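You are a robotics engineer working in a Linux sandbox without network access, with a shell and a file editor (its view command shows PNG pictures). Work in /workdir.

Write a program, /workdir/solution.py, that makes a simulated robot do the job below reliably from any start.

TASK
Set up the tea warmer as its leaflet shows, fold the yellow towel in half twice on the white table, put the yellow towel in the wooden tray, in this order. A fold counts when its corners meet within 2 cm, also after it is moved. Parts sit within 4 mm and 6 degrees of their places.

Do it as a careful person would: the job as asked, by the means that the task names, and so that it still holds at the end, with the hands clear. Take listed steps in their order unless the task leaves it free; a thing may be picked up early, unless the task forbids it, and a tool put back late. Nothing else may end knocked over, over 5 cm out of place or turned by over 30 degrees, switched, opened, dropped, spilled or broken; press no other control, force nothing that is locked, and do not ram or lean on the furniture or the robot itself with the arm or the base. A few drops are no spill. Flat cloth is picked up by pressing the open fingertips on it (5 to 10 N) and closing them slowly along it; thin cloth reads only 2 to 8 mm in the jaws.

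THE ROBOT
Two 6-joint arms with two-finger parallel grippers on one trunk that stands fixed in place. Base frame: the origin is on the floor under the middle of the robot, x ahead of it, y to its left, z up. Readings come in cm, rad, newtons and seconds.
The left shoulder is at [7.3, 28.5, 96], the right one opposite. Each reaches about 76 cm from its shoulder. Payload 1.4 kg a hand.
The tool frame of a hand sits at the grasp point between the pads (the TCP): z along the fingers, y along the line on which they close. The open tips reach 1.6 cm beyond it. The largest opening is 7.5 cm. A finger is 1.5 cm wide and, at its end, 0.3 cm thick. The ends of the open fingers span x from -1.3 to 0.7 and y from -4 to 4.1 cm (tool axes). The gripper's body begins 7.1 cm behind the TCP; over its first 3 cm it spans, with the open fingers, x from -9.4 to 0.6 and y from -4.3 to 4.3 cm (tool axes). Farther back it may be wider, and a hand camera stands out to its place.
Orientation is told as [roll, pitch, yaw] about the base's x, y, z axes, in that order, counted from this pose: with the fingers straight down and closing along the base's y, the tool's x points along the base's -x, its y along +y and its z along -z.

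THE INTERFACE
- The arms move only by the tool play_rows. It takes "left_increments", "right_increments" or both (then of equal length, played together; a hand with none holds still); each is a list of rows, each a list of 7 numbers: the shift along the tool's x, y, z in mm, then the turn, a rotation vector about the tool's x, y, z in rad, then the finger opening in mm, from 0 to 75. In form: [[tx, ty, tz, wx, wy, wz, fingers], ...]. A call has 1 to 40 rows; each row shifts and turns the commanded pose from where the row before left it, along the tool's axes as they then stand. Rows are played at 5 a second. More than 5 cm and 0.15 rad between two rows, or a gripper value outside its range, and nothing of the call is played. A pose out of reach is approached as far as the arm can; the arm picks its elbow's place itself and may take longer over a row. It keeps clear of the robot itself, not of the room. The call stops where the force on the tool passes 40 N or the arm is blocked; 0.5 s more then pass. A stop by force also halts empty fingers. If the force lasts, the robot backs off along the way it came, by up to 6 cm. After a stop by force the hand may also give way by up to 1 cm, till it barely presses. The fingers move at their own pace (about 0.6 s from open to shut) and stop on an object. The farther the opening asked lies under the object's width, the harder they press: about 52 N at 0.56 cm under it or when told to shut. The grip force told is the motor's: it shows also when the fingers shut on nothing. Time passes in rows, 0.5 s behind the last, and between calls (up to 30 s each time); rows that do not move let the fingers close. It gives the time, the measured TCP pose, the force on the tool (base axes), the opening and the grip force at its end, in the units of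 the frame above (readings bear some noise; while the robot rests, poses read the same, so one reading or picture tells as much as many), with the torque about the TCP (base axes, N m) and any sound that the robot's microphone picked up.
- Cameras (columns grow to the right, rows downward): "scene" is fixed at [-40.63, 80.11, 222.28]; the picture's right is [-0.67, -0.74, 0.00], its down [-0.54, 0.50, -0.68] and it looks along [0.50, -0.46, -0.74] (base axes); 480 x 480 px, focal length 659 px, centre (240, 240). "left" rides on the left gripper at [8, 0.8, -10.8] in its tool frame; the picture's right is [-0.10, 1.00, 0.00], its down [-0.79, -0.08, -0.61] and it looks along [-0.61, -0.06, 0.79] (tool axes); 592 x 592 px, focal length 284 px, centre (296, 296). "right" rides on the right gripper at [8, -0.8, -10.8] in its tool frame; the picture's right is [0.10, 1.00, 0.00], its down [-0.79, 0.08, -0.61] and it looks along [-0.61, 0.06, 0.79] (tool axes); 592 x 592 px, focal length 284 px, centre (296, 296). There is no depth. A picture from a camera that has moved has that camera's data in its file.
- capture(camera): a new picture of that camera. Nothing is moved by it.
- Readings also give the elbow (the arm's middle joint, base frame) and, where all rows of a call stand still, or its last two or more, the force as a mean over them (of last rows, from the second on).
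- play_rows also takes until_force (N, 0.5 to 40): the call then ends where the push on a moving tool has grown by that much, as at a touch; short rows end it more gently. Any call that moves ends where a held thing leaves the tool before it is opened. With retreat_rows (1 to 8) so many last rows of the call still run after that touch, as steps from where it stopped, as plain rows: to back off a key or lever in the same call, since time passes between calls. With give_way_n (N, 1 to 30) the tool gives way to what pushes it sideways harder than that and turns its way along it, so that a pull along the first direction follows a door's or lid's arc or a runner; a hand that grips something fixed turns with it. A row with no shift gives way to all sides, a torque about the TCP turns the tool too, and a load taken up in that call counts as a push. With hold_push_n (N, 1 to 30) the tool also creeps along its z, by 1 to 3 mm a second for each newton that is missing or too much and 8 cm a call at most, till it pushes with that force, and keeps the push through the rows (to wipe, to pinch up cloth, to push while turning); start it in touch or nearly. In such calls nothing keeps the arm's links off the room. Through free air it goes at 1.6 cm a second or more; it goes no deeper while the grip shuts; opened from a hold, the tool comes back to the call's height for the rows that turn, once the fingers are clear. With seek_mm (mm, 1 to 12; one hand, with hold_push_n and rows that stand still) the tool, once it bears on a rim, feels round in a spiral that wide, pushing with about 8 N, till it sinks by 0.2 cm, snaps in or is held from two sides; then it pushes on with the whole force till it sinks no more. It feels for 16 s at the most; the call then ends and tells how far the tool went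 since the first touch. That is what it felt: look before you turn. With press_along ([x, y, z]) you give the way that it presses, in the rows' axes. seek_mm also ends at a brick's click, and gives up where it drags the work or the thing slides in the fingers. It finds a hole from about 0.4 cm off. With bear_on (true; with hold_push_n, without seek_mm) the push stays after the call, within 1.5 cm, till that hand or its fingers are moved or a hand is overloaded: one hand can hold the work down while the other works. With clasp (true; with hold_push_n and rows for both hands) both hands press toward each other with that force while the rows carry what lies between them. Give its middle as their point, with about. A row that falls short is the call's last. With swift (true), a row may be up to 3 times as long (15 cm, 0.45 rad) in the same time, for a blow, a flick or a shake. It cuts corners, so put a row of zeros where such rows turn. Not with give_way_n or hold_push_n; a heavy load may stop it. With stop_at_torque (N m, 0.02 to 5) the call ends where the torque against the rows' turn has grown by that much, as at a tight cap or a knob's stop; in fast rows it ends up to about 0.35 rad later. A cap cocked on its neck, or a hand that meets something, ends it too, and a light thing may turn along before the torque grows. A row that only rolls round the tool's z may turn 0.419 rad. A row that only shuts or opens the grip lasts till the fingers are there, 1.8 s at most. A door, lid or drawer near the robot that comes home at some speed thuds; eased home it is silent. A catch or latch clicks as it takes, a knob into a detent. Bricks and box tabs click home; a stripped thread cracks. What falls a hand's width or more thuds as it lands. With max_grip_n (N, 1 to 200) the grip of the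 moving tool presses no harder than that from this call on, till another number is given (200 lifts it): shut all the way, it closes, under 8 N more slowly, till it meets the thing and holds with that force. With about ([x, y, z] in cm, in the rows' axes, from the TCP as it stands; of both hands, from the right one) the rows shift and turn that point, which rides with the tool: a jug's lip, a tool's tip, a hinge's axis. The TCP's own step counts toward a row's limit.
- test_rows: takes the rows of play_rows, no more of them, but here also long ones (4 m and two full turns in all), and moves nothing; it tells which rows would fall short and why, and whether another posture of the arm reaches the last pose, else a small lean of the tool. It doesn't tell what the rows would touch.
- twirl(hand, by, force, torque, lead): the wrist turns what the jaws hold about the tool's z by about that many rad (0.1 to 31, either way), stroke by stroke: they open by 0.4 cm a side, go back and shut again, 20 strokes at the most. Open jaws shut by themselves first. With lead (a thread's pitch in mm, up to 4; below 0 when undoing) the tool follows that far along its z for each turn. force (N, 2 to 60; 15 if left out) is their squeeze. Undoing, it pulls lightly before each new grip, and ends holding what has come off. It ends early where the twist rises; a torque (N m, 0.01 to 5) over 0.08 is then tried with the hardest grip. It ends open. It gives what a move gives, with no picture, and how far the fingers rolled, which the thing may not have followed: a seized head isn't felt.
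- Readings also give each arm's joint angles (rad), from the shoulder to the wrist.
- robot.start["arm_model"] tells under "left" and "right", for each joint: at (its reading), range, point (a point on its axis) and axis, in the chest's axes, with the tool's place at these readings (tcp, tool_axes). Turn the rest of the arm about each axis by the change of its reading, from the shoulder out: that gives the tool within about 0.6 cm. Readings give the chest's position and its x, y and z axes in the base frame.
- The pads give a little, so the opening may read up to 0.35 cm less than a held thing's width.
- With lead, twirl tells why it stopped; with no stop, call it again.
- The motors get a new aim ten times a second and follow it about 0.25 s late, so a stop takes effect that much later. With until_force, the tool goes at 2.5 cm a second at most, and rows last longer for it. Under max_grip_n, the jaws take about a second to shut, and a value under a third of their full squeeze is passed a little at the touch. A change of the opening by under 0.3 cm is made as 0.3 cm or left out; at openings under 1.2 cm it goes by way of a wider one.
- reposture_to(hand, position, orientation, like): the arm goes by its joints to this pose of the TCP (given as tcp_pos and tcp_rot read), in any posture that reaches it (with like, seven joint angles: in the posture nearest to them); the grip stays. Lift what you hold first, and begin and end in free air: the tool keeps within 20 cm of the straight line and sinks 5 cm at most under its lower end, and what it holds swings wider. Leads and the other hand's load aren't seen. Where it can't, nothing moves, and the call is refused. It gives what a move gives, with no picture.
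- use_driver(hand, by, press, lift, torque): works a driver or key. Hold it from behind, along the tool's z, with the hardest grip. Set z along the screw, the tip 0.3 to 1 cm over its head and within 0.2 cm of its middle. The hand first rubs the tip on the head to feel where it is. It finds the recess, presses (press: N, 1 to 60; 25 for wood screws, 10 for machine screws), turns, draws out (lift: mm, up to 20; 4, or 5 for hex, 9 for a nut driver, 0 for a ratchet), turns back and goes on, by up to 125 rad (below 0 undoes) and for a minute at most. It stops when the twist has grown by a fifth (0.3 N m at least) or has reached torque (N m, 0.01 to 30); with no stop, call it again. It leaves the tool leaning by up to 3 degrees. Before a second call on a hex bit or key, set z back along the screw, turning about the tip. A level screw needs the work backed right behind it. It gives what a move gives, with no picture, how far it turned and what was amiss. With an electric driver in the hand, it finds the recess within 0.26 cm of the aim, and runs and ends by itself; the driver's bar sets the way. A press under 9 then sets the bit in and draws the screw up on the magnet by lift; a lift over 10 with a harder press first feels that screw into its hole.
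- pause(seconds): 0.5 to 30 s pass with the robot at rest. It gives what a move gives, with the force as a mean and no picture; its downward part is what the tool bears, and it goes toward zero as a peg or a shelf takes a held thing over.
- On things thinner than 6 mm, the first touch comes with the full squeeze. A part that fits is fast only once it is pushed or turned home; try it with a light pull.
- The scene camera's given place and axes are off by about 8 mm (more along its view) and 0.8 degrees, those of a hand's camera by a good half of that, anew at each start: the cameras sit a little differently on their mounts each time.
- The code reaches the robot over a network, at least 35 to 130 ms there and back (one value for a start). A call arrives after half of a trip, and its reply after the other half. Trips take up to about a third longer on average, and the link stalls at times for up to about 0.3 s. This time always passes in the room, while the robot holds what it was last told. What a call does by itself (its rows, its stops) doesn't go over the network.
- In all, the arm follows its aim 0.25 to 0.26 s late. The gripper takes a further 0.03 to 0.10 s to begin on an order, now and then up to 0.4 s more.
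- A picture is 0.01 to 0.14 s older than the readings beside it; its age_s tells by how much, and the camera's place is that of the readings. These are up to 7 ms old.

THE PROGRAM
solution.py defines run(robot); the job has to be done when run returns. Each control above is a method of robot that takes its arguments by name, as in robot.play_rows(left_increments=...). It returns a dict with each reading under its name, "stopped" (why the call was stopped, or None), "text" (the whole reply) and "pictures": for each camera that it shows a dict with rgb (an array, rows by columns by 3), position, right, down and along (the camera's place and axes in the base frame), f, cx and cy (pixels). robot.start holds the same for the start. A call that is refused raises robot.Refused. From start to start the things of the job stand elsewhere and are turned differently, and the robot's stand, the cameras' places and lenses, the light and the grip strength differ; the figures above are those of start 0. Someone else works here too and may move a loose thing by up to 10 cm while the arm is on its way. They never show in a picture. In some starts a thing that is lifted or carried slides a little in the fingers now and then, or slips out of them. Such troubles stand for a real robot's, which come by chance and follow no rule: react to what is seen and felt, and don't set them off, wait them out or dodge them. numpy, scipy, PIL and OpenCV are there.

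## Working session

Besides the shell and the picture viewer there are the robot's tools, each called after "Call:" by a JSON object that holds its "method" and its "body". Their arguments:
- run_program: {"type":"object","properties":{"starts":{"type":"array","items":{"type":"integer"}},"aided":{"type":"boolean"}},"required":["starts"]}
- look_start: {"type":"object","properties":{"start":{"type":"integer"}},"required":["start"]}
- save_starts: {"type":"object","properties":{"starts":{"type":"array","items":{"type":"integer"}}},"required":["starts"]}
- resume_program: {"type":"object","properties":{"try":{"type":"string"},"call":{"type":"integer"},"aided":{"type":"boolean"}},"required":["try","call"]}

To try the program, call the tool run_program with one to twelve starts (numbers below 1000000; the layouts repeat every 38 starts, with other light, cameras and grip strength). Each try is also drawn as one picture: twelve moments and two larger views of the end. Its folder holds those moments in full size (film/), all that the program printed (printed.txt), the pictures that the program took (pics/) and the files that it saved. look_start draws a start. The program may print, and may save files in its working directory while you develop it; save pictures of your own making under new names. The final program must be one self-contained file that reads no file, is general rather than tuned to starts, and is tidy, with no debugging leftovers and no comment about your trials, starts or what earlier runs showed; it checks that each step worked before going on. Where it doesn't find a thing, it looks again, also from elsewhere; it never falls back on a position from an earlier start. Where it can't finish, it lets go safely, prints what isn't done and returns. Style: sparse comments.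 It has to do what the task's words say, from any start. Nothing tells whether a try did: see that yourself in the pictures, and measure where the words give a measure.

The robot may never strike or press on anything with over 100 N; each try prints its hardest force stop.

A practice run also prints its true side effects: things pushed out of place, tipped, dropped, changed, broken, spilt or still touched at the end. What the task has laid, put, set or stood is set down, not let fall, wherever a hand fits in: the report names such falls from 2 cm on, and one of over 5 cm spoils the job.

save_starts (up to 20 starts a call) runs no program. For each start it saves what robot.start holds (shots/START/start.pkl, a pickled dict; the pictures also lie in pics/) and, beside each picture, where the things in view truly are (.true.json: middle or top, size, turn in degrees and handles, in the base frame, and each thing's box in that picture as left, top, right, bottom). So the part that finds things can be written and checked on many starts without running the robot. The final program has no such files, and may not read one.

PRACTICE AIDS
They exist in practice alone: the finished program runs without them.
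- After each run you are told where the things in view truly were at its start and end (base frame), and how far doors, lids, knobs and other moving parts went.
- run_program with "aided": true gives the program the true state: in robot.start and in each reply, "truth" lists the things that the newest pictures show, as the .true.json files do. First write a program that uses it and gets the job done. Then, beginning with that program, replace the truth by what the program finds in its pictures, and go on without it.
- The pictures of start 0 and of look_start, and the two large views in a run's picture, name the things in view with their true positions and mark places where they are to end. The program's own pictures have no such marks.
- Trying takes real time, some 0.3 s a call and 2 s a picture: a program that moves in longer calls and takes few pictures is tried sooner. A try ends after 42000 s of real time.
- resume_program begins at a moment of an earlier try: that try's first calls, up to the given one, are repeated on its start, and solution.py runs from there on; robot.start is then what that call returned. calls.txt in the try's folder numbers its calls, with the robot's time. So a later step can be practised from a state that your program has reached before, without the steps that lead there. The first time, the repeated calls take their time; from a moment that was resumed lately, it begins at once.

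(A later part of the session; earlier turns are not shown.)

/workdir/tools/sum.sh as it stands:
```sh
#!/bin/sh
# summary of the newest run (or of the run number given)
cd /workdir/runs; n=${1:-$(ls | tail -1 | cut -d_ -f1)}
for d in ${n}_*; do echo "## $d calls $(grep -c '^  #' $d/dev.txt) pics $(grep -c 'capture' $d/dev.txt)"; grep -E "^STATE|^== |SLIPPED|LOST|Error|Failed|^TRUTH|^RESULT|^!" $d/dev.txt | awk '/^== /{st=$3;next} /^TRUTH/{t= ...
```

```bash
cd /workdir && tools/sum.sh | grep -v "variant\|pull\|STATE" | cut -c3- | sed 's/RESULT //'
```

```text
 041_start12 calls 121 pics 37
match [0.03 0.24] [ 0.05 -0.15] 0.5 0.98
match [-0.2 -0.1] [ 0.2 -0. ] 0.0 0.99
fed l 0.21 [1.81 2.   0.97 1.81 0.5  0.98] d -0.0 z 0.6
fed r 0.19 [ 1.75 -2.5   0.97  1.7  -0.5   0.98] d 0.05 z 0.4
  true [ 1.6  1.6 -1.7 -1.6  0.4  0.1 -0.4 -0.2]
fold1 # 71 0-3 [-0.3  1.1 -0.2] 1-2 [0.3 1.1 0. ] top 75.5 open 0.53
fed l 2.32 [ 1.01 -0.5   0.98  1.19  0.5   0.98] d -0.18 z 0.4
  true [ 0.1  0.3  0.3  0.1 -1.4  1.1  1.  -1.4]
fed l 0.84 [ 3.21 -2.5   0.98  3.29  3.5   0.97] d -0.08 z 0.5
  true [ 0.2  0.4  0.5  0.3 -2.2  2.1  2.5 -2.3]
fold2 # 113 0-3 [-8.6  6.3  0. ] 1-2 [-4. -7.  0.] 0-1 [-5.1 16.   0. ] 3-2 [-0.5  2.7  0. ] max 16.8 top 79.2 open 0.27

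 041_start18 calls 128 pics 38
match [-0.88  0.22] [0.05 0.1 ] -0.5 0.98
match [ 0.02 -0.22] [0.45 0.4 ] -1.0 0.97
fed l 0.2 [ 1.91  7.5   0.95  1.8  -0.5   0.99] d 0.11 z 0.6
fed r 0.0 [ 2.15  1.    0.96  1.2  -2.5   0.97] d 0.95 z 1.2
  true [ 1.2  0.8  0.9 -2.3  0.4  0.2  0.8  0.9]
fold1 # 80 0-3 [ 0.5  0.1 -2.4] 1-2 [-23.5   9.6   0.2] top 80.6 open 0.47
fed l 2.32 [ 0.36 -7.    0.42  0.69  3.    0.5 ] d -0.34 z 1.0
  true [ 0.   0.3  0.4  0.3  0.   0.3  1.7 -0.2]
fed l 0.39 [ 3.82 -7.    0.58  2.99  7.5   0.84] d 0.83 z 1.2
  true [ 0.3  0.6  1.   0.9  0.   0.9  3.8 -0.4]
fold2 # 117 0-3 [-0.7  1.9 -0.1] 1-2 [-12.8  -0.6   2. ] 0-1 [ 8.6  9.  -2. ] 3-2 [-3.5  6.5  0.1] max 13.0 top 80.3 open 0.2

 041_start2 calls 112 pics 33
match [0.26 0.29] [ 0.05 -0.  ] 0.5 0.98
match [-0.2  -0.12] [0.   0.05] -0.5 0.98
fed l 0.19 [1.86 3.   0.97 1.7  1.5  0.99] d 0.15 z 0.8
fed r 0.19 [ 1.65 -1.5   0.98  1.65 -1.    0.99] d -0.0 z 0.4
  true [-0.2  0.5 -1.5 -2.1  0.1  0.  -0.1  0.1]
fold1 # 78 0-3 [ 0.1  1.  -0.2] 1-2 [-0.1  1.  -0.1] top 75.5 open 0.54
fed l 0.62 [ 3.1  -1.    0.98  3.66  1.    0.99] d -0.56 z 0.2
  true [ 0.2  0.2  0.2  0.1 -3.2  2.9  3.4 -3.5]
fold2 # 102 0-3 [-0.3 -2.5  0. ] 1-2 [-1.1 -0.7  0. ] 0-1 [-1.5 -0.7  0. ] 3-2 [-2.3  1.1  0. ] max 3.0 top 76.9 open 0.28

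 041_start34 calls 105 pics 33
match [0.28 0.2 ] [-0.05  0.1 ] 0.5 0.98
match [-0.   0.1] [ 0.05 -0.1 ] 0.5 0.98
fed l 0.22 [1.73 1.   0.98 1.78 0.5  0.99] d -0.05 z 0.4
fed r 0.2 [ 2.   -2.5   0.96  2.17  3.5   0.92] d -0.17 z 0.4
  true [ 1.   2.2 -2.  -1.8 -0.2 -0.3 -0.6 -0.2]
fold1 # 73 0-3 [-0.5  1.4 -0.1] 1-2 [0.  1.3 0. ] top 75.7 open 0.52
fed l 0.31 [ 3.33 -1.5   0.98  2.43 -0.5   0.97] d 0.9 z 0.4
  true [ 0.5  0.7  0.7  0.3 -3.2  2.4  2.7 -3.5]
fold2 # 95 0-3 [ 0.4 -2.9  0. ] 1-2 [-2.2 -0.1  0. ] 0-1 [3.2 2.6 0. ] 3-2 [0.6 5.4 0. ] max 6.2 top 77.9 open 0.29
```

```bash
cd /workdir && ls && wc -l src/*.py dev/*.py tools/* && cat src/g_towel.py
```

```text
__pycache__
dev
pics
runs
shots
solution.py
src
start0
tools
view
   228 src/a_core.py
   180 src/b_shapes.py
   409 src/c_vision.py
   142 src/d_motion.py
   318 src/e_tea.py
    92 src/f_cloth.py
   252 src/g_towel.py
     9 dev/a1.py
    13 dev/a2.py
    17 dev/a3.py
    29 dev/a4.py
    32 dev/b1.py
    23 dev/b2.py
    14 dev/c1.py
    16 dev/c2.py
    20 dev/f1.py
    42 dev/f2.py
   177 dev/fit0.py
    24 dev/g1.py
    10 dev/g2.py
    18 dev/g3.py
    19 dev/g4.py
    19 dev/g5.py
    32 dev/lab.py
    34 dev/lib0.py
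    65 dev/rec.py
    12 dev/t1.py
    28 dev/t2.py
    15 dev/t3.py
    23 dev/t4.py
    21 dev/x1.py
    48 dev/x10.py
    71 dev/x11.py
    40 dev/x12.py
    15 dev/x13.py
    19 dev/x14.py
    11 dev/x2.py
    21 dev/x3.py
    22 dev/x4.py
    19 dev/x5.py
    30 dev/x6.py
    14 dev/x7.py
     8 dev/x8.py
    44 dev/x9.py
    28 dev/x_simple.py
     2 tools/build.sh
     3 tools/cap.sh
    18 tools/common.py
    26 tools/dv.py
     5 tools/ed.py
     2 tools/emb.py
    19 tools/mont.py
    23 tools/pm.py
     3 tools/rb.sh
     6 tools/recs.py
     4 tools/sum.sh
    18 tools/tc.py
  2852 total


# ---------------------------------------------------------------- the towel

TOWEL_SEARCH_POSES = [(42, 28, 101, 0, 20), (44, 16, 98, -25, 25), (38, 2, 98, -30, 15), (38, 34, 96, 25, 15),
                      (48, 40, 98, 10, 30), (30, 20, 100, 0, 0)]
PRESS = 9
Hold = namedtuple('Hold', 'plan point across height pose')


def tip_pose(tip, *angles):
    return aim(tip - aim(0, *angles)[:3, :3] @ FINGERTIP, *angles)


def tip_of(arm):
    return apply(arm.pose, FINGERTIP)


def on_table(p, height=0.0):
    return np.r_[p[:2], TABLE + height]


def bearing_of(v):
    return np.degrees(np.arctan2(v[1], v[0]))


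def leftward(v):
    return v[::-1] * [-1, 1]


def ordered(corners):
    return corners[[np.argmax(corners @ way) for way in ((-1, 1), (-1, -1), (1, -1), (1, 1))]]


class Towel:
    def __init__(self, worker):
        self.worker, self.world, self.tray = worker, worker.world, worker.things['tray']
        self.left, self.right = worker.arms
        self.corners = None

    # -- seeing

    def see(self, arm, height=0.15):
        view = self.worker.look(arm)
        if arm is self.left and (self.tray.pose is None or self.tray in view.lost and view.sizes[self.tray] > 60):
            self.world.find(view, arm, self.tray, (25, 0), (78, 68))
        hiding = [thing for thing in self.world.known() if thing.colour != 'white']
        plan = Plan(view, self.world.rendering(view, arm, hiding)[1] == 0, TABLE + height)
        debug_plan(self, plan)
        return plan

    def find(self):
        arm, largest_area = self.left, 0
        for distance, yaw in ((42, -45), (34, -20)):
            self.worker.travel(arm, self.worker.viewpoint(arm, self.worker.things['warmer'].pose[:3, 3] + 7 * UP, distance, yaw))
            self.worker.look(arm)
        for count, (x, y, z, yaw, lean) in enumerate(TOWEL_SEARCH_POSES):
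            if count >= 4 and self.tray.pose is not None and self.corners is not None:
                return
            self.worker.travel(arm, aim((x, y, z), yaw, lean))
            plan = self.see(arm)
            arm.opening = 0.0
            if plan.cloth.sum() > max(largest_area, 3000):
                self.corners, largest_area = plan.box(), plan.cloth.sum()
        if self.tray.pose is None or self.corners is None:
            raise Failed('cannot find the ' + ('tray' if self.tray.pose is None else 'towel'))

    def survey(self, height=0.15):
        """Measures the towel's outline from above."""
        arm = self.left
        arm.opening = 0.0
        for yaw in (0, -20, 20):
            self.worker.travel(arm, self.worker.overview(arm, np.insert(self.corners, 2, TABLE, axis=1), yaw))
            plan = self.see(arm, height)
            if plan.cloth.sum() < 3000:
                self.find()
                continue
            self.corners = plan.box()
            corners = [plan.corner(self.corners, i) for i in range(4)]
            if all(corner is not None for corner in corners):
                self.corners = np.array(corners)
                debug_corners(self, 'survey')
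                return plan
        debug_corners(self, 'rough')
        return plan

    # -- handling

    def lean_for(self, arm, point, yaw):
        """The least lean with which the fingertips get there."""
        leans = np.arange(0, 41, 5)
        return leans[np.argmax(np.r_[arm.room([tip_pose(on_table(point, 1), yaw, lean) for lean in leans[:-1]]), 1] > 0.08)]

    def hand_at(self, arm, point, height, yaw):
        return arm.within_reach([tip_pose(on_table(point, height), yaw, self.lean_for(arm, point, yaw))], FINGERTIP)[0]

    def press(self, arm, at, force=PRESS):
        worker, options = self.worker, dict(hold_push_n=force, press_along=(-at[2, :3]).tolist())
        worker.move(arm, raised(at, 2.2), 2.5)
        worker.settle(arm, raised(at, 0.9), 0.15, 0.4, 3)
        worker.jaws(arm, *[arm.opening] * 10, **options)
        slopes = [arm.pose[2, 1]]
        for _ in range(2):  # the push rolls the soft wrist, and one fingertip would not bear
            if abs(arm.pose[2, 1]) > 0.004:
                level = nudged(arm.reading @ pose(FINGERTIP), np.r_[0, 0, 0, np.cross(UP, arm.pose[:3, 1]) * arm.pose[2, 1]]) @ pose(-FINGERTIP)
                worker.play({arm: rows_between(arm.reading, [level] * 2, [arm.opening] * 2, [2, 3])}, **options)
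                slopes.append(arm.pose[2, 1])
        log('   press', arm.side, self.worker.robot.n, (tip_of(arm) - apply(at, FINGERTIP)).round(1), 'slope', np.degrees(slopes).round(1), arm.force[2])

    def ease(self, arms):
        """The arms are soft: this takes the push off till the fingertips are just clear."""
        clear = {arm: arm.pose[2, 3] + 0.2 for arm in arms}
        for _ in range(10):
            low = [arm for arm in arms if arm.pose[2, 3] < clear[arm]]
            if not low:
                return
            self.worker.follow({arm: [raised(arm.pose, max(0.35, arm.force[2] / 4 - 1))] for arm in low}, 1.0)

    def slide_jaws(self, arms, opening, pace=3):
        for _ in range(3):
            count = max(int(pace * max(abs(arm.width - opening) for arm in arms)), 1) + 1
            for arm in arms:
                arm.opening = opening
            rows = {arm: [[0] * 6 + [float(10 * w)] for w in [*np.linspace(arm.width, opening, count)[1:], *[opening] * 3]] for arm in arms}
            if not self.worker.play(rows, max_grip_n=200):
                return

    def carry(self, paths, speed):
        stopped = self.worker.follow({arm: arm.within_reach(path, FINGERTIP) for arm, path in paths.items()}, speed)
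        for arm in paths:
            debug_picture(self, arm)
        debug_hang(self, list(paths), stopped)

    def drag(self, shift):
        """Slides the towel over the table under the fingertips."""
        arm, point = self.left, self.corners.mean(0) + shift * 0.8
        arm.opening = 6.0
        start = self.hand_at(arm, point, 0.15, arm.bearing(point))
        self.worker.travel(arm, raised(start, 4))
        self.press(arm, start, 4)
        self.worker.follow({arm: arm.within_reach([shifted(arm.pose, np.r_[shift * s, 0]) for s in (0.5, 1)], FINGERTIP)}, 1.0)
        self.ease([arm])
        self.worker.lift(arm, 4)

    def lay(self, arms, way, length, end, floor=0.0, tilt=35, trail=1.2, stretch=0.0):
        """Lifts the held ridge till the cloth hangs from it, and trails it down so that the hands' middle ends at that place."""
        axis, starts = np.cross(UP, np.r_[way, 0]), {arm: arm.pose @ pose(FINGERTIP) for arm in arms}
        here = np.mean([T[:2, 3] for T in starts.values()], axis=0)

        def hand(arm, point, height, tilt):
            start = starts[arm]
            point = point + start[:2, 3] - here + stretch * unit(start[:2, 3] - here)
            return nudged(start, np.r_[on_table(point, height) - start[:3, 3], axis * np.radians(tilt)]) @ pose(-FINGERTIP)

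        top = end - way * trail * length
        steps = [(here, 0.6 * length, 0), (here, length + 4 + floor, 0), (top, length + 4 + floor, 0)]
        self.carry({arm: [hand(arm, *step) for step in steps] for arm in arms}, 1.8)
        steps = [(top + way * trail * length * np.sin(a), 1.2 + floor + (length - 0.5) * np.cos(a), tilt * np.sin(a))
                 for a in np.radians((0, 20, 40, 55, 70, 90))]
        self.carry({arm: [hand(arm, *step) for step in steps] for arm in arms}, 1.0)

    def let_go(self, arms, forward, sweep=2.5, opening=3.0):
        """Opens the fingers and brushes the ridge over as they leave."""
        self.slide_jaws(arms, opening, 1)
        steps = np.c_[np.outer((sweep - 1, sweep, sweep + 1), forward), (0.3, 1.3, 5.0)]
        self.carry({arm: [shifted(arm.pose, step) for step in steps] for arm in arms}, 1.0)

    def gather(self, holds, strokes, force, angle=0.0):
        """Pushes up a ridge through the points of a plan that the holds name, and grips it."""
        arms, depth = list(holds), 0.0
        for count, (opening, end) in enumerate(strokes):
            if count:
                self.slide_jaws(arms, opening, 1)
            for arm in arms:
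                if count:
                    self.press(arm, holds[arm].pose, force)
            debug_picture(self, arms[0]); before = truth_of(self)[0]
            self.slide_jaws(arms, end)
            self.ease(arms)
            depth += (opening - end) / 2
            if count == len(strokes) - 1:
                self.slide_jaws(arms, 0.0)
                depth += end / 2 - 0.4
            for arm in arms:
                plan, hold, found = self.see(arm, holds[arm].height), holds[arm], []
                for side in (1, -1):
                    patch = np.array([hold.across * a * side + leftward(hold.across) * b for a in np.arange(depth + 2.5, depth + 10, 0.3) for b in np.arange(-5, 5, 0.3)])
                    point, turn, fit = hold.plan.match(plan, hold.point, patch, tip_of(arm)[:2] - hold.across * side * (depth - 0.2), angle)
                    found += [(tip_of(arm)[:2] - point) @ hold.across * side, turn - angle, fit]
                log('RESULT fed', arm.side[0], arm.width, np.array(found), 'd', round(found[0] - found[3], 2), 'z', round(tip_of(arm)[2] - 74, 1))
            log('RESULT   true', (truth_of(self)[0] - before)[:, :2].T.round(1).ravel())
        return depth

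    def first_fold(self, inset=2.0, force=PRESS, strokes=((4.8, 2.4),), tilt=35, stretch=0.4, share=0.0, sweep=1.5):
        """Both hands gather a ridge across the middle, lift it and lay the hanging towel down toward the robot."""
        worker, arms, flat, C = self.worker, self.worker.arms, self.survey(), self.corners
        ends = (C[0] + C[3]) / 2, (C[1] + C[2]) / 2
        left = unit(share * leftward(unit(C[3] + C[2] - C[1] - C[0])) + (1 - share) * unit(ends[0] - ends[1]))
        forward, half = -leftward(left), norm(C[3] + C[2] - C[1] - C[0]) / 4
        points = {arm: C.mean(0) + left * arm.sign * (norm(ends[0] - ends[1]) / 2 - inset) for arm in arms}
        yaws = {arm: bearing_of(forward) - 90 * arm.sign for arm in arms}
        for pull in np.arange(0, 9.5, 0.5):
            poses = [self.hand_at(arm, points[arm] - forward * pull, height, yaws[arm]) for arm in arms for height in (0, 5)]
            if self.world.clearance(poses, 5.0).min() > 1.3 and min(-T[2, 2] for T in poses) > 0.88:
                break
        self.drag(-forward * (pull + 0.8))
        self.corners = C - forward * pull
        self.left.opening = 0.0
        worker.travel(self.left, worker.overview(self.left, np.insert(self.corners, 2, TABLE, axis=1)))
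        plan = self.see(self.left)
        far = [plan.corner(self.corners, i) for i in (2, 3)]
        angle = bearing_of(far[1] - far[0]) - bearing_of(C[3] - C[2])
        self.corners = turned(C - C[2:].mean(0), angle) + np.mean(far, axis=0)
        debug_corners(self, 'pulled')
        holds = {}
        for arm, i in zip(arms, (3, 2)):
            arm.opening, offset = strokes[0][0], turned(points[arm] - C[i], angle)
            worker.travel(arm, self.hand_at(arm, self.corners[i] + offset, 9, yaws[arm] + angle))
            plan = self.see(arm)
            corner = plan.corner(self.corners, i)
            patch = np.array([forward * a - left * arm.sign * b for a in np.arange(-9, 9, 0.4) for b in np.arange(-inset - 0.5, 6, 0.4)])
            point, turn, fit = flat.match(plan, points[arm], patch, corner + offset, angle)
            log('RESULT match', corner - self.corners[i], point - corner - offset, round(turn - angle, 1), round(fit, 2))
            holds[arm] = Hold(flat, points[arm], forward, 0.15, self.hand_at(arm, point, 0.15, yaws[arm] + angle))
            self.press(arm, holds[arm].pose, force)
        depth = self.gather(holds, strokes, force, angle)
        middle = np.mean([tip_of(arm)[:2] for arm in arms], axis=0)
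        end = middle + forward * ((C[:2].mean(0) - middle) @ forward + 2.5)
        self.lay(arms, -forward, half - depth, end, 0, tilt, stretch=stretch)
        self.let_go(arms, -forward, sweep, 2.0)
        self.corners = np.vstack([C[:2], C[2:] - forward * half])
        worker.park(self.right)

    def second_fold(self, strokes=((7.5, 2.4),), hold=7.3, tilt=35, force=PRESS, sweep=2.5):
        """One hand gathers a ridge across the strip, lifts it and lays the hanging towel down toward the tray."""
        worker, arm, C = self.worker, self.left, self.corners
        forward = -leftward(unit(C[3] - C[2]))
        arm.opening = strokes[0][0]
        worker.travel(arm, self.hand_at(arm, C.mean(0) + forward * 5, 16, bearing_of(forward)))
        plan = self.see(arm, 0.3)
        seen = [plan.corner(C, i) for i in (2, 3)]
        log('   open corners', C[2:].ravel().round(1), seen[0], seen[1], truth_of(self)[0][:, :2].ravel())
        C[2:] = [C[i] if corner is None else corner for i, corner in zip((2, 3), seen)]
        left, half = unit(C[3] - C[2]), norm(C[3] - C[2]) / 2
        forward = -leftward(left)
        point, yaw = C[2:].mean(0) - forward * hold, bearing_of(forward)
        holds = {arm: Hold(plan, point, left, 0.3, self.hand_at(arm, point, 0.3, yaw))}
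        self.press(arm, holds[arm].pose, force)
        depth = self.gather(holds, strokes, force)
        self.lay([arm], left, half - depth, point + left * (half - 7), 0, tilt, 1.3)
        self.let_go([arm], left, sweep)
        self.corners = np.array([C[0], (C[0] + C[1]) / 2, (C[2] + C[3]) / 2, C[3]]) - left * 4
```

```bash
cd /workdir && cat src/a_core.py src/d_motion.py src/f_cloth.py
```

```text
"""Sets up the tea warmer, folds the towel twice and lays it in the tray. Lengths are in cm."""
from collections import namedtuple
from itertools import product

import cv2
import numpy as np
from scipy import ndimage
from scipy.interpolate import CubicSpline
from scipy.spatial import ConvexHull, cKDTree
from scipy.spatial.transform import Rotation as Rot

TABLE = 74.0  # the world frame is tied to the table top; the hand cameras find how far off the arms read it
UP = np.array([0.0, 0.0, 1.0])
DOWNWARD = np.diag([-1.0, 1.0, -1.0])
norm = np.linalg.norm


class Failed(Exception):
    pass


class Slipped(Exception):
    pass


class Moved(Exception):
    pass


# ---------------------------------------------------------------- poses

def pose(p, R=np.eye(3)):
    T = np.eye(4)
    T[:3, :3], T[:3, 3] = R, p
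    return T


def turn(v):
    return Rot.from_rotvec(v).as_matrix()


def turn_of(R):
    return Rot.from_matrix(R).as_rotvec()


def apply(T, X):
    return np.asarray(X, float) @ T[:3, :3].T + T[:3, 3]


def inv(T):
    return pose(-T[:3, :3].T @ T[:3, 3], T[:3, :3].T)


def nudged(T, e):
    """T shifted by e[:3] and turned about its own origin by e[3:], in base axes."""
    return pose(T[:3, 3] + e[:3], turn(e[3:]) @ T[:3, :3])


def shifted(T, d):
    return pose(T[:3, 3] + d, T[:3, :3])


def gap(A, B):
    """The nudge that takes A to B."""
    return np.r_[B[:3, 3] - A[:3, 3], turn_of(B[:3, :3] @ A[:3, :3].T)]


def raised(T, dz):
    return shifted(T, UP * dz)


def between(A, B, step=2.5):
    g = gap(A, B)
    n = int(max(norm(g[:3]) / step, norm(g[3:]) / 0.2)) + 1
    return [nudged(A, g * (i + 1) / n) for i in range(n)]


def aim(p, yaw=0.0, lean=0.0, roll=0.0):
    """Tool pose in degrees; lean tips the fingers away from the hand's camera."""
    return pose(p, Rot.from_euler('xyz', [roll, -lean, yaw], degrees=True).as_matrix() @ DOWNWARD)


def yaw_of(T):
    return np.degrees(np.arctan2(T[1, 0], T[0, 0]))


def hand_yaw(T):
    return np.degrees(np.arctan2(-T[0, 1], T[1, 1]))


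def tilt_of(T):
    return np.degrees(np.arccos(min(1.0, T[2, 2])))


def wrap(angle, period=360.0):
    return (angle + period / 2) % period - period / 2


def heading(yaw):
    return np.array([np.cos(np.radians(yaw)), np.sin(np.radians(yaw)), 0.0])


def unit(v):
    return v / np.maximum(norm(v, axis=-1, keepdims=True), 1e-9)


# ---------------------------------------------------------------- arms

class Arm:
    """Kinematics of one arm, and a linear model of how far the tool lies from its reading."""

    MASSES = (1.0, 0.8, 0.4, 0.75)
    # Spread of: tool offset, joint offsets, joint sag per N m, base height, and what is left over at a posture.
    SPREAD = np.r_[[0.25] * 3, np.radians([1.5, 1.5, 3.0]), np.radians([1.0, 1.5, 1.5, 1.5, 1.5, 3.0]),
                   np.radians([0.01, 0.2, 0.3, 0.7, 1.5, 1.5]), 0.7, [0.1] * 3, np.radians([0.3] * 3)]

    def __init__(self, start, side):
        model = start['arm_model'][side]
        self.side = side
        self.sign = 1.0 if side == 'left' else -1.0
        self.joints = [j for j, (low, high) in enumerate(model['range']) if high > low]
        chest = pose(start['chest position'], np.array(start['chest axes']).T)
        self.at = np.array(model['at'])[self.joints]
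        self.low, self.high = np.array(model['range'])[self.joints].T
        self.axes = unit(np.array(model['axis'])[self.joints]) @ chest[:3, :3].T
        self.points = apply(chest, np.array(model['point'])[self.joints])
        self.tool = chest @ pose(model['tcp'], turn(turn_of(np.array(model['tool_axes']).T)))
        self.opening, self.held, self.thing = 7.5, None, None
        self.load, self.load_at = 0.0, np.zeros(3)
        self.errors = np.zeros(len(self.SPREAD))
        self.mount = self.white = None
        self.read(start)

    def read(self, reply):
        side = self.side
        self.q = np.array(reply[side + '_joint angles'])[self.joints]
        self.reading = pose(reply[side + '_tcp_pos'], Rot.from_euler('xyz', reply[side + '_tcp_rot']).as_matrix() @ DOWNWARD)
        self.force = np.array(reply[side + '_force'])
        self.width = reply[side + '_width']
        self.error_terms = self.sensitivity(self.q)

    @property
    def pose(self):
        return nudged(self.reading, self.error_terms @ self.errors)

    def persistence(self, q):
        """The share of the leftover error at the present posture that also holds at q."""
        return np.exp(-norm(q - self.q) / 0.5 - 0.02)

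    def commands(self, poses):
        """The readings at which the tool truly has these poses."""
        postures = self.inverse([nudged(T, -self.error_terms @ self.errors) for T in poses])[0]
        return [nudged(T, -self.sensitivity(q) @ np.r_[self.errors[:-6], self.errors[-6:] * self.persistence(q)])
                for T, q in zip(poses, postures)]

    def room(self, poses):
        return self.inverse([nudged(T, -self.error_terms @ self.errors) for T in poses])[1]

    def body_room(self, poses):
        """How far the camera and the hand's corners stay from the robot's own platform and shoulders."""
        marks = [(8, 0.8 * self.sign, -10.8), (0.6, 5, -8), (0.6, -5, -8)]
        X = abs(np.array([apply(nudged(T, -self.error_terms @ self.errors), marks) for T in poses]))
        platform = norm(np.maximum(X - [14.8, 44, 82.8], 0), axis=2)
        shoulder = norm(X[..., :2] - [6, 30], axis=2) - 4.4
        return (np.minimum(platform, shoulder) - [4.3, 2.7, 2.7]).min(1)

    def bearing(self, p):
        x, y = p[:2] - self.points[0, :2]
        return np.degrees(np.arctan2(y, x))

    def within_reach(self, poses, pivot=np.zeros(3)):
        """The poses, leant outward or inward as far as the arm needs."""
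        poses = list(poses)
        for _ in range(10):
            leans = np.where(self.body_room(poses) < 0.3, -0.06, 0.08 * (self.room(poses) < 0.04))
            if not leans.any():
                break
            axes = [heading(self.bearing(T[:3, 3]) * (lean > 0) - 90) * lean for T, lean in zip(poses, leans)]
            poses = [nudged(T @ pose(pivot), np.r_[0, 0, 0, axis]) @ pose(-pivot) for T, axis in zip(poses, axes)]
        return poses

    def forward(self, q):
        n = len(q)
        R, t = np.tile(np.eye(3), (n, 1, 1)), np.zeros((n, 3))
        axes, points = np.zeros((n, 6, 3)), np.zeros((n, 6, 3))
        for j, (a, p) in enumerate(zip(self.axes, self.points)):
            axes[:, j], points[:, j] = R @ a, R @ p + t
            R = R @ turn(np.outer(q[:, j] - self.at[j], a))
            t = points[:, j] - R @ p
        tcp = R @ self.tool[:3, 3] + t
        jacobian = np.concatenate([np.cross(axes, tcp[:, None] - points), axes], 2).transpose(0, 2, 1)
        return tcp, R @ self.tool[:3, :3], jacobian, axes, points

    def inverse(self, poses):
        """Joint angles for the poses, and the room (rad) left to the limits; negative when out of reach."""
        T = np.array(poses)
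        offset = T[:, :2, 3] - self.points[0, :2]
        q = np.tile([0.0, 0.5, 1.4, 0.9, 1.57, 0.0], (len(T), 1))
        q[:, 0] = np.arctan2(offset[:, 1], offset[:, 0]) * self.axes[0, 2]
        weight = np.repeat([0.1, 1.0], 3)
        for _ in range(22):
            tcp, R, J = self.forward(q)[:3]
            e = np.c_[T[:, :3, 3] - tcp, turn_of(T[:, :3, :3] @ R.transpose(0, 2, 1))] * weight
            J = J * weight[:, None]
            Jt = J.transpose(0, 2, 1)
            step = np.linalg.solve(Jt @ J + 0.003 * np.eye(6), Jt @ e[..., None])[..., 0]
            step /= np.maximum(1.0, abs(step).max(1, keepdims=True) / 0.4)
            q = np.clip(q + step, self.low - [0, 0, -0.1, 0.5, 0, 1.2], self.high + [0, 0, 0, 0.5, 0, 1.2])
        room = np.minimum(q - self.low - [0, 0, 0.2, 0, 0.3, 0], self.high - q - [0, 0, 0, 0, 0.3, 0]).min(1)
        return q, np.where(norm(e, axis=1) < 0.01, room, -1.0)

    def sensitivity(self, q):
        """Nudge of the true tool pose per unit of each error term."""
        tcp, R, J, axes, points = (v[0] for v in self.forward(q[None]))
        weights = zip(self.MASSES + (self.load,), (*points[2:5], points[5] + 4 * R[:, 2], tcp + R @ self.load_at), (2, 3, 4, 6, 6))
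        torque = sum(m * 0.098 * (axes * np.cross(UP, x - points)).sum(1) * (np.arange(6) < k) for m, x, k in weights)
        return np.c_[np.kron(np.eye(2), R), J, J * torque, np.eye(6)[:, 2], np.eye(6)]


def rows_between(start, stops, openings, counts):
    rows = []
    for stop, opening, n in zip(stops, openings, counts):
        R, step = start[:3, :3], gap(start, stop) / n
        for _ in range(n):
            rows.append([*map(float, R.T @ step[:3] * 10), *map(float, R.T @ step[3:]), float(opening * 10)])
            R = turn(step[3:]) @ R
        start = stop
    return rows


# ---------------------------------------------------------------- moving and looking

class Worker:
    def __init__(self, robot):
        self.robot = robot
        self.left, self.right = self.arms = [Arm(robot.start, side) for side in ('left', 'right')]
        self.world = World(self.arms)
        self.things = self.world.things

    def play(self, rows, **options):
        reply = self.robot.play_rows(**{arm.side + '_increments': r for arm, r in rows.items()}, **options)
        for arm in self.arms:
            before = arm.q
            arm.read(reply)
            if arm in rows:
                self.world.arm_moved(arm, before)
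        stopped = reply['stopped'] or ('short' if len(rows) > 1 and 'out of reach' in reply['text'] else None)
        if any(arm.held and (arm.width < 0.7 * arm.held or 'left the tool' in (stopped or '')) for arm in self.arms):
            raise Slipped
        return stopped

    def follow(self, paths, speed=4.0, **options):
        """Moves each arm through its list of poses, all in step. Gives the reason if the move was stopped."""
        paths = {arm: arm.commands(path) for arm, path in paths.items()}
        lengths = [[max(norm(g[:3]) / speed, norm(g[3:]) / min(0.12, 0.05 * speed)) for g in map(gap, [arm.reading] + path, path)]
                   for arm, path in paths.items()]
        counts = np.max(lengths, axis=0).astype(int) + 1
        rows = {arm: rows_between(arm.reading, path, [arm.opening] * len(path), counts) for arm, path in paths.items()}
        for first in range(0, counts.sum(), 40):
            stopped = self.play({arm: r[first:first + 40] for arm, r in rows.items()}, **options)
            if stopped:
                return stopped
        return None

    def reaches(self, arm, T):
        rows = rows_between(arm.reading, arm.commands([raised(T, 3), raised(T, -0.3)]), [arm.opening] * 2, [1, 1])
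        return 'row 2' not in self.robot.test_rows(**{arm.side + '_increments': rows})['text']

    def move(self, arm, T, speed=2.0, **options):
        return self.follow({arm: [T]}, speed, **options)

    def settle(self, arm, T, across=0.15, height=0.15, tries=4):
        """Trims the tool onto T. The last stretch always leads down, so that the joints' friction acts the same way."""
        for _ in range(tries):
            miss = gap(arm.pose, T)
            if norm(miss[:2]) < across and abs(miss[2]) < height and norm(miss[3:]) < 0.015:
                return
            bob = miss[2] > -0.5 and (miss[2] > height or norm(miss[:2]) > 0.25)
            self.follow({arm: [raised(T, 0.9), T] if bob else [T]}, 0.6)

    def lift(self, arm, height, speed=1.5):
        self.move(arm, arm.within_reach([raised(arm.pose, height)])[0], speed)

    def jaws(self, arm, *openings, **options):
        arm.opening, arm.held, arm.thing = openings[-1], None, None
        return self.play({arm: [[0, 0, 0, 0, 0, 0, float(10 * w)] for w in openings]}, **options)

    def travel(self, arm, T):
        """Goes up, across and down to T, no higher than needed to pass the parts."""
        start, opening, held = arm.pose, max(arm.opening, arm.width), arm.thing
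        for height in max(start[2, 3], T[2, 3]) + np.arange(0, 24, 1.5):
            over = [raised(start, height - start[2, 3]), raised(T, height - T[2, 3])]
            across = arm.within_reach(over[:1] + between(*over))
            if self.world.clearance(across, opening, held=held).min() > (2.4 if arm.load else 1.7):
                break
        path = across[:1] * 2 + across[2:-1:2] + across[-1:] * 2 + [T]
        stopped = self.follow({arm: path}, 2.5 if held else 4.9)
        log('   travel', arm.side, T[:3, 3], round(hand_yaw(T)), 'height', round(height, 1), 'miss', gap(arm.pose, T)[:3])
        return stopped

    def picture(self, arm):
        view = View(self.robot.capture(camera=arm.side)['pictures'][arm.side], arm.white)
        arm.white = view.white
        if arm.mount is None:
            mount, quality = camera_mount(view, arm.reading, arm.width)
            log('   mount', arm.side, mount[:3, 3], quality)
            arm.mount = mount
        view.pose = arm.pose @ arm.mount
        return view

    def look(self, arm, *watched):
        """Fits all known parts in a new picture. Watched parts may have shifted a little."""
        world, view = self.world, self.picture(arm)
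        for thing in watched:
            world.loosen(thing, 0.12)
        before = world.snapshot()
        met = world.fit(view, arm, world.known(), rough=True)
        view.edges_before = view.edges
        view.sizes = {thing: len(E) for thing, E in view.edges.items()}
        view.lost = [thing for thing in met if met[thing] < (0.6 if thing in watched else 0.45)]
        if view.lost:
            world.restore(before)
            for thing in sorted(view.lost, key=view.sizes.get, reverse=True):
                if view.sizes[thing] < 20:
                    break
                world.loosen(thing, 0.8)
                share = world.fit(view, arm, world.trusted(view, thing), True).get(thing, 0)
                log('     wide', thing.name, round(met[thing], 2), round(share, 2))
                if share > 0.65:
                    view.lost.remove(thing)
                    found = thing.pose
                world.restore(before)
                if thing not in view.lost:
                    thing.pose = found
                    world.loosen(thing, 0.8)
                    before = world.snapshot()
            view.lost = [thing for thing in view.lost if met[thing] < 0.45]
            met = world.fit(view, arm, world.trusted(view))
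        view.met = met
        debug_look(self, arm, view)
        return view

    def easiest(self, arm, poses, cost):
        cost = np.array(cost) + 1000 * (arm.room(poses) < 0.05) + 500 * (arm.body_room(poses) < 0.8)
        order = np.argsort(cost)[:30]
        cost[order] += 300 * (self.world.clearance([poses[i] for i in order], 7.5) < 1.5)
        return poses[order[cost[order].argmin()]]

    def viewpoint(self, arm, target, distance=24.0, yaw=0.0):
        """A pose from which the hand's camera sees the target clear of the fingers."""
        ahead = apply(arm.mount, distance * unit(np.array([0.0, -0.5, 1.0])))
        choices = [(y, lean) for y in range(-75, 76, 15) for lean in range(-10, 46, 5)]
        poses = [aim(target - aim(0, y, lean)[:3, :3] @ ahead, y, lean) for y, lean in choices]
        return self.easiest(arm, poses, [abs(y - yaw) / 4 + abs(lean - 5) for y, lean in choices])

    def overview(self, arm, points, yaw=0.0):
        """A pose from which the hand's camera sees all the points clear of the shut fingers, closely and steeply."""
        poses, cost = [], []
        for y, lean, distance, row in product(range(-60, 31, 15), range(0, 41, 10), range(22, 50, 4), (-0.5, -0.4, -0.3)):
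            R = aim(0, y, lean)[:3, :3]
            T = pose(points.mean(0) - R @ apply(arm.mount, distance * unit(np.array([0.0, row, 1.0]))), R)
            X = apply(inv(T @ arm.mount), points)
            u, v = X[:, :2].T / X[:, 2]
            if T[2, 3] > TABLE + 8 and abs(u).max() < 0.9 and v.min() > -0.92 and (v - 0.6 * abs(u)).max() < -0.17:
                poses.append(T)
                cost.append(abs(y - yaw) / 4 + abs(lean - 10) / 4 + distance / 2)
        return self.easiest(arm, poses, cost)

    def park(self, arm):
        self.travel(arm, aim((27, arm.sign * 40, 99), 0, 10))


# ---------------------------------------------------------------- seeing the towel

MAP_ORIGIN, MAP_STEP, MAP_SHAPE = np.array([15.0, -45.0]), 0.15, (440, 720)


def map_points(cells):
    return MAP_ORIGIN + np.asarray(cells) * MAP_STEP


def turned(points, degrees):
    return points @ turn(UP * np.radians(degrees))[:2, :2].T


def disc(radius):
    size = 2 * int(radius / MAP_STEP) + 1
    return cv2.getStructuringElement(cv2.MORPH_ELLIPSE, (size, size))


def morph(mask, operation, radius):
    return cv2.morphologyEx(mask.astype(np.uint8), operation, disc(radius)) > 0


def largest(mask):
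    labels = ndimage.label(mask)[0]
    return mask & (labels == np.argmax(np.bincount(labels.ravel(), mask.ravel())))


class Plan:
    """A picture laid on a level plane, rows along x and columns along y, with the towel marked."""

    def __init__(self, view, free, z):
        u, depth = view.project(np.insert(map_points(np.moveaxis(np.indices(MAP_SHAPE), 0, -1)), 2, z, axis=-1))
        self.seen = (depth > 1) & lookup(free, u, False)
        self.image = cv2.GaussianBlur(cv2.remap(view.image, (u - 0.5).astype(np.float32), None, cv2.INTER_LINEAR), (0, 0), 0.8)
        r, g, b = cv2.split(self.image)
        level = (r + g + b) / 3
        self.seen &= level > 0.2
        yellow, red = (np.where(self.seen, v / (level + 0.05), 1).astype(np.float32) for v in ((r + g) / 2 - b, r - g))
        yellow, red = (v - cv2.erode(cv2.blur(v, (5, 5)), disc(2.2)) for v in (yellow, red))
        other = morph(self.seen & ((red > 0.55 * yellow + 0.08) | (g - r > 0.12 * level)), cv2.MORPH_OPEN, 0.2)
        yellow *= self.seen & ~morph(other, cv2.MORPH_DILATE, 0.4)
        crossings = morph(yellow > 0.36, cv2.MORPH_OPEN, 0.2)
        near = largest(morph(crossings, cv2.MORPH_DILATE, 2.2))
        stripes = morph(near & (yellow > 0.13), cv2.MORPH_OPEN, 0.2)
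        self.cloth = largest(morph(morph(stripes, cv2.MORPH_CLOSE, 0.3), cv2.MORPH_CLOSE, 2.5))
        self.yellow = yellow

    def at(self, mask, points):
        cells = np.round((points - MAP_ORIGIN) / MAP_STEP).astype(int)
        return mask[tuple(np.moveaxis(np.clip(cells, 0, np.array(MAP_SHAPE) - 1), -1, 0))]

    def edge(self, point, outward, half=2.0, span=7.0):
        """How far outward of the point the cloth ends; None where that is hidden."""
        steps = np.arange(-span, span, 0.1)
        lines = point + np.arange(-half, half + 0.1, 0.25)[:, None, None] * outward[::-1] * [1, -1] + steps[:, None] * outward
        cloth, seen = self.at(self.cloth, lines), self.at(self.seen, lines)
        last = len(steps) - 1 - cloth[:, ::-1].argmax(1)
        ends = [steps[j] for i, j in enumerate(last) if j < len(steps) - 6 and seen[i, max(j - 3, 0):j + 6].all()]
        return np.percentile(ends, 70) + 0.05 if len(ends) > 4 else None

    def box(self):
        """Near left, near right, far right and far left corner of the rectangle round the cloth."""
        box = cv2.boxPoints(cv2.minAreaRect(map_points(np.argwhere(self.cloth)).astype(np.float32)))
        return box[[np.argmax(box @ way) for way in ((-1, 1), (-1, -1), (1, -1), (1, 1))]].astype(float)

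    def corner(self, corners, i, span=4.0):
        """Corner i of a rough outline as the picture shows it; None where it is hidden."""
        point, axes = corners[i], unit(corners[i] - corners[[i - 1, i - 3]])
        for _ in range(2):
            beyond = [self.edge(point - 2.6 * other, outward, 2.0, span) for outward, other in (axes, axes[::-1])]
            if None in beyond:
                return None
            point = point + beyond @ axes
        return point

    def match(self, other, point, patch, guess, angle, span=1.4):
        """Finds the pattern of a patch round the point in another plan: the point's place there, the turn and the likeness."""
        patch = patch[self.at(self.seen, point + patch)]
        pattern, best = self.at(self.yellow, point + patch), (guess, angle, 0.0)
        for step, swing in ((span / 7, 2.0), (span / 28, 0.5)):
            shifts = best[0] + step * np.array(list(product(range(-7, 8), repeat=2)))
            for trial in best[1] + swing * np.arange(-3, 4):
                points = shifts[:, None] + turned(patch, trial)
                seen = other.at(other.seen, points)
                count = seen.sum(1, keepdims=True)
                a, b = (seen * (v - (seen * v).sum(1, keepdims=True) / (count + 1e-9)) for v in (pattern, other.at(other.yellow, points)))
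                likeness = (a * b).sum(1) / (norm(a, axis=1) * norm(b, axis=1) + 1e-9) * (count[:, 0] > 0.2 * len(patch))
                if likeness.max() > best[2]:
                    best = shifts[likeness.argmax()], trial, likeness.max()
        return best
```

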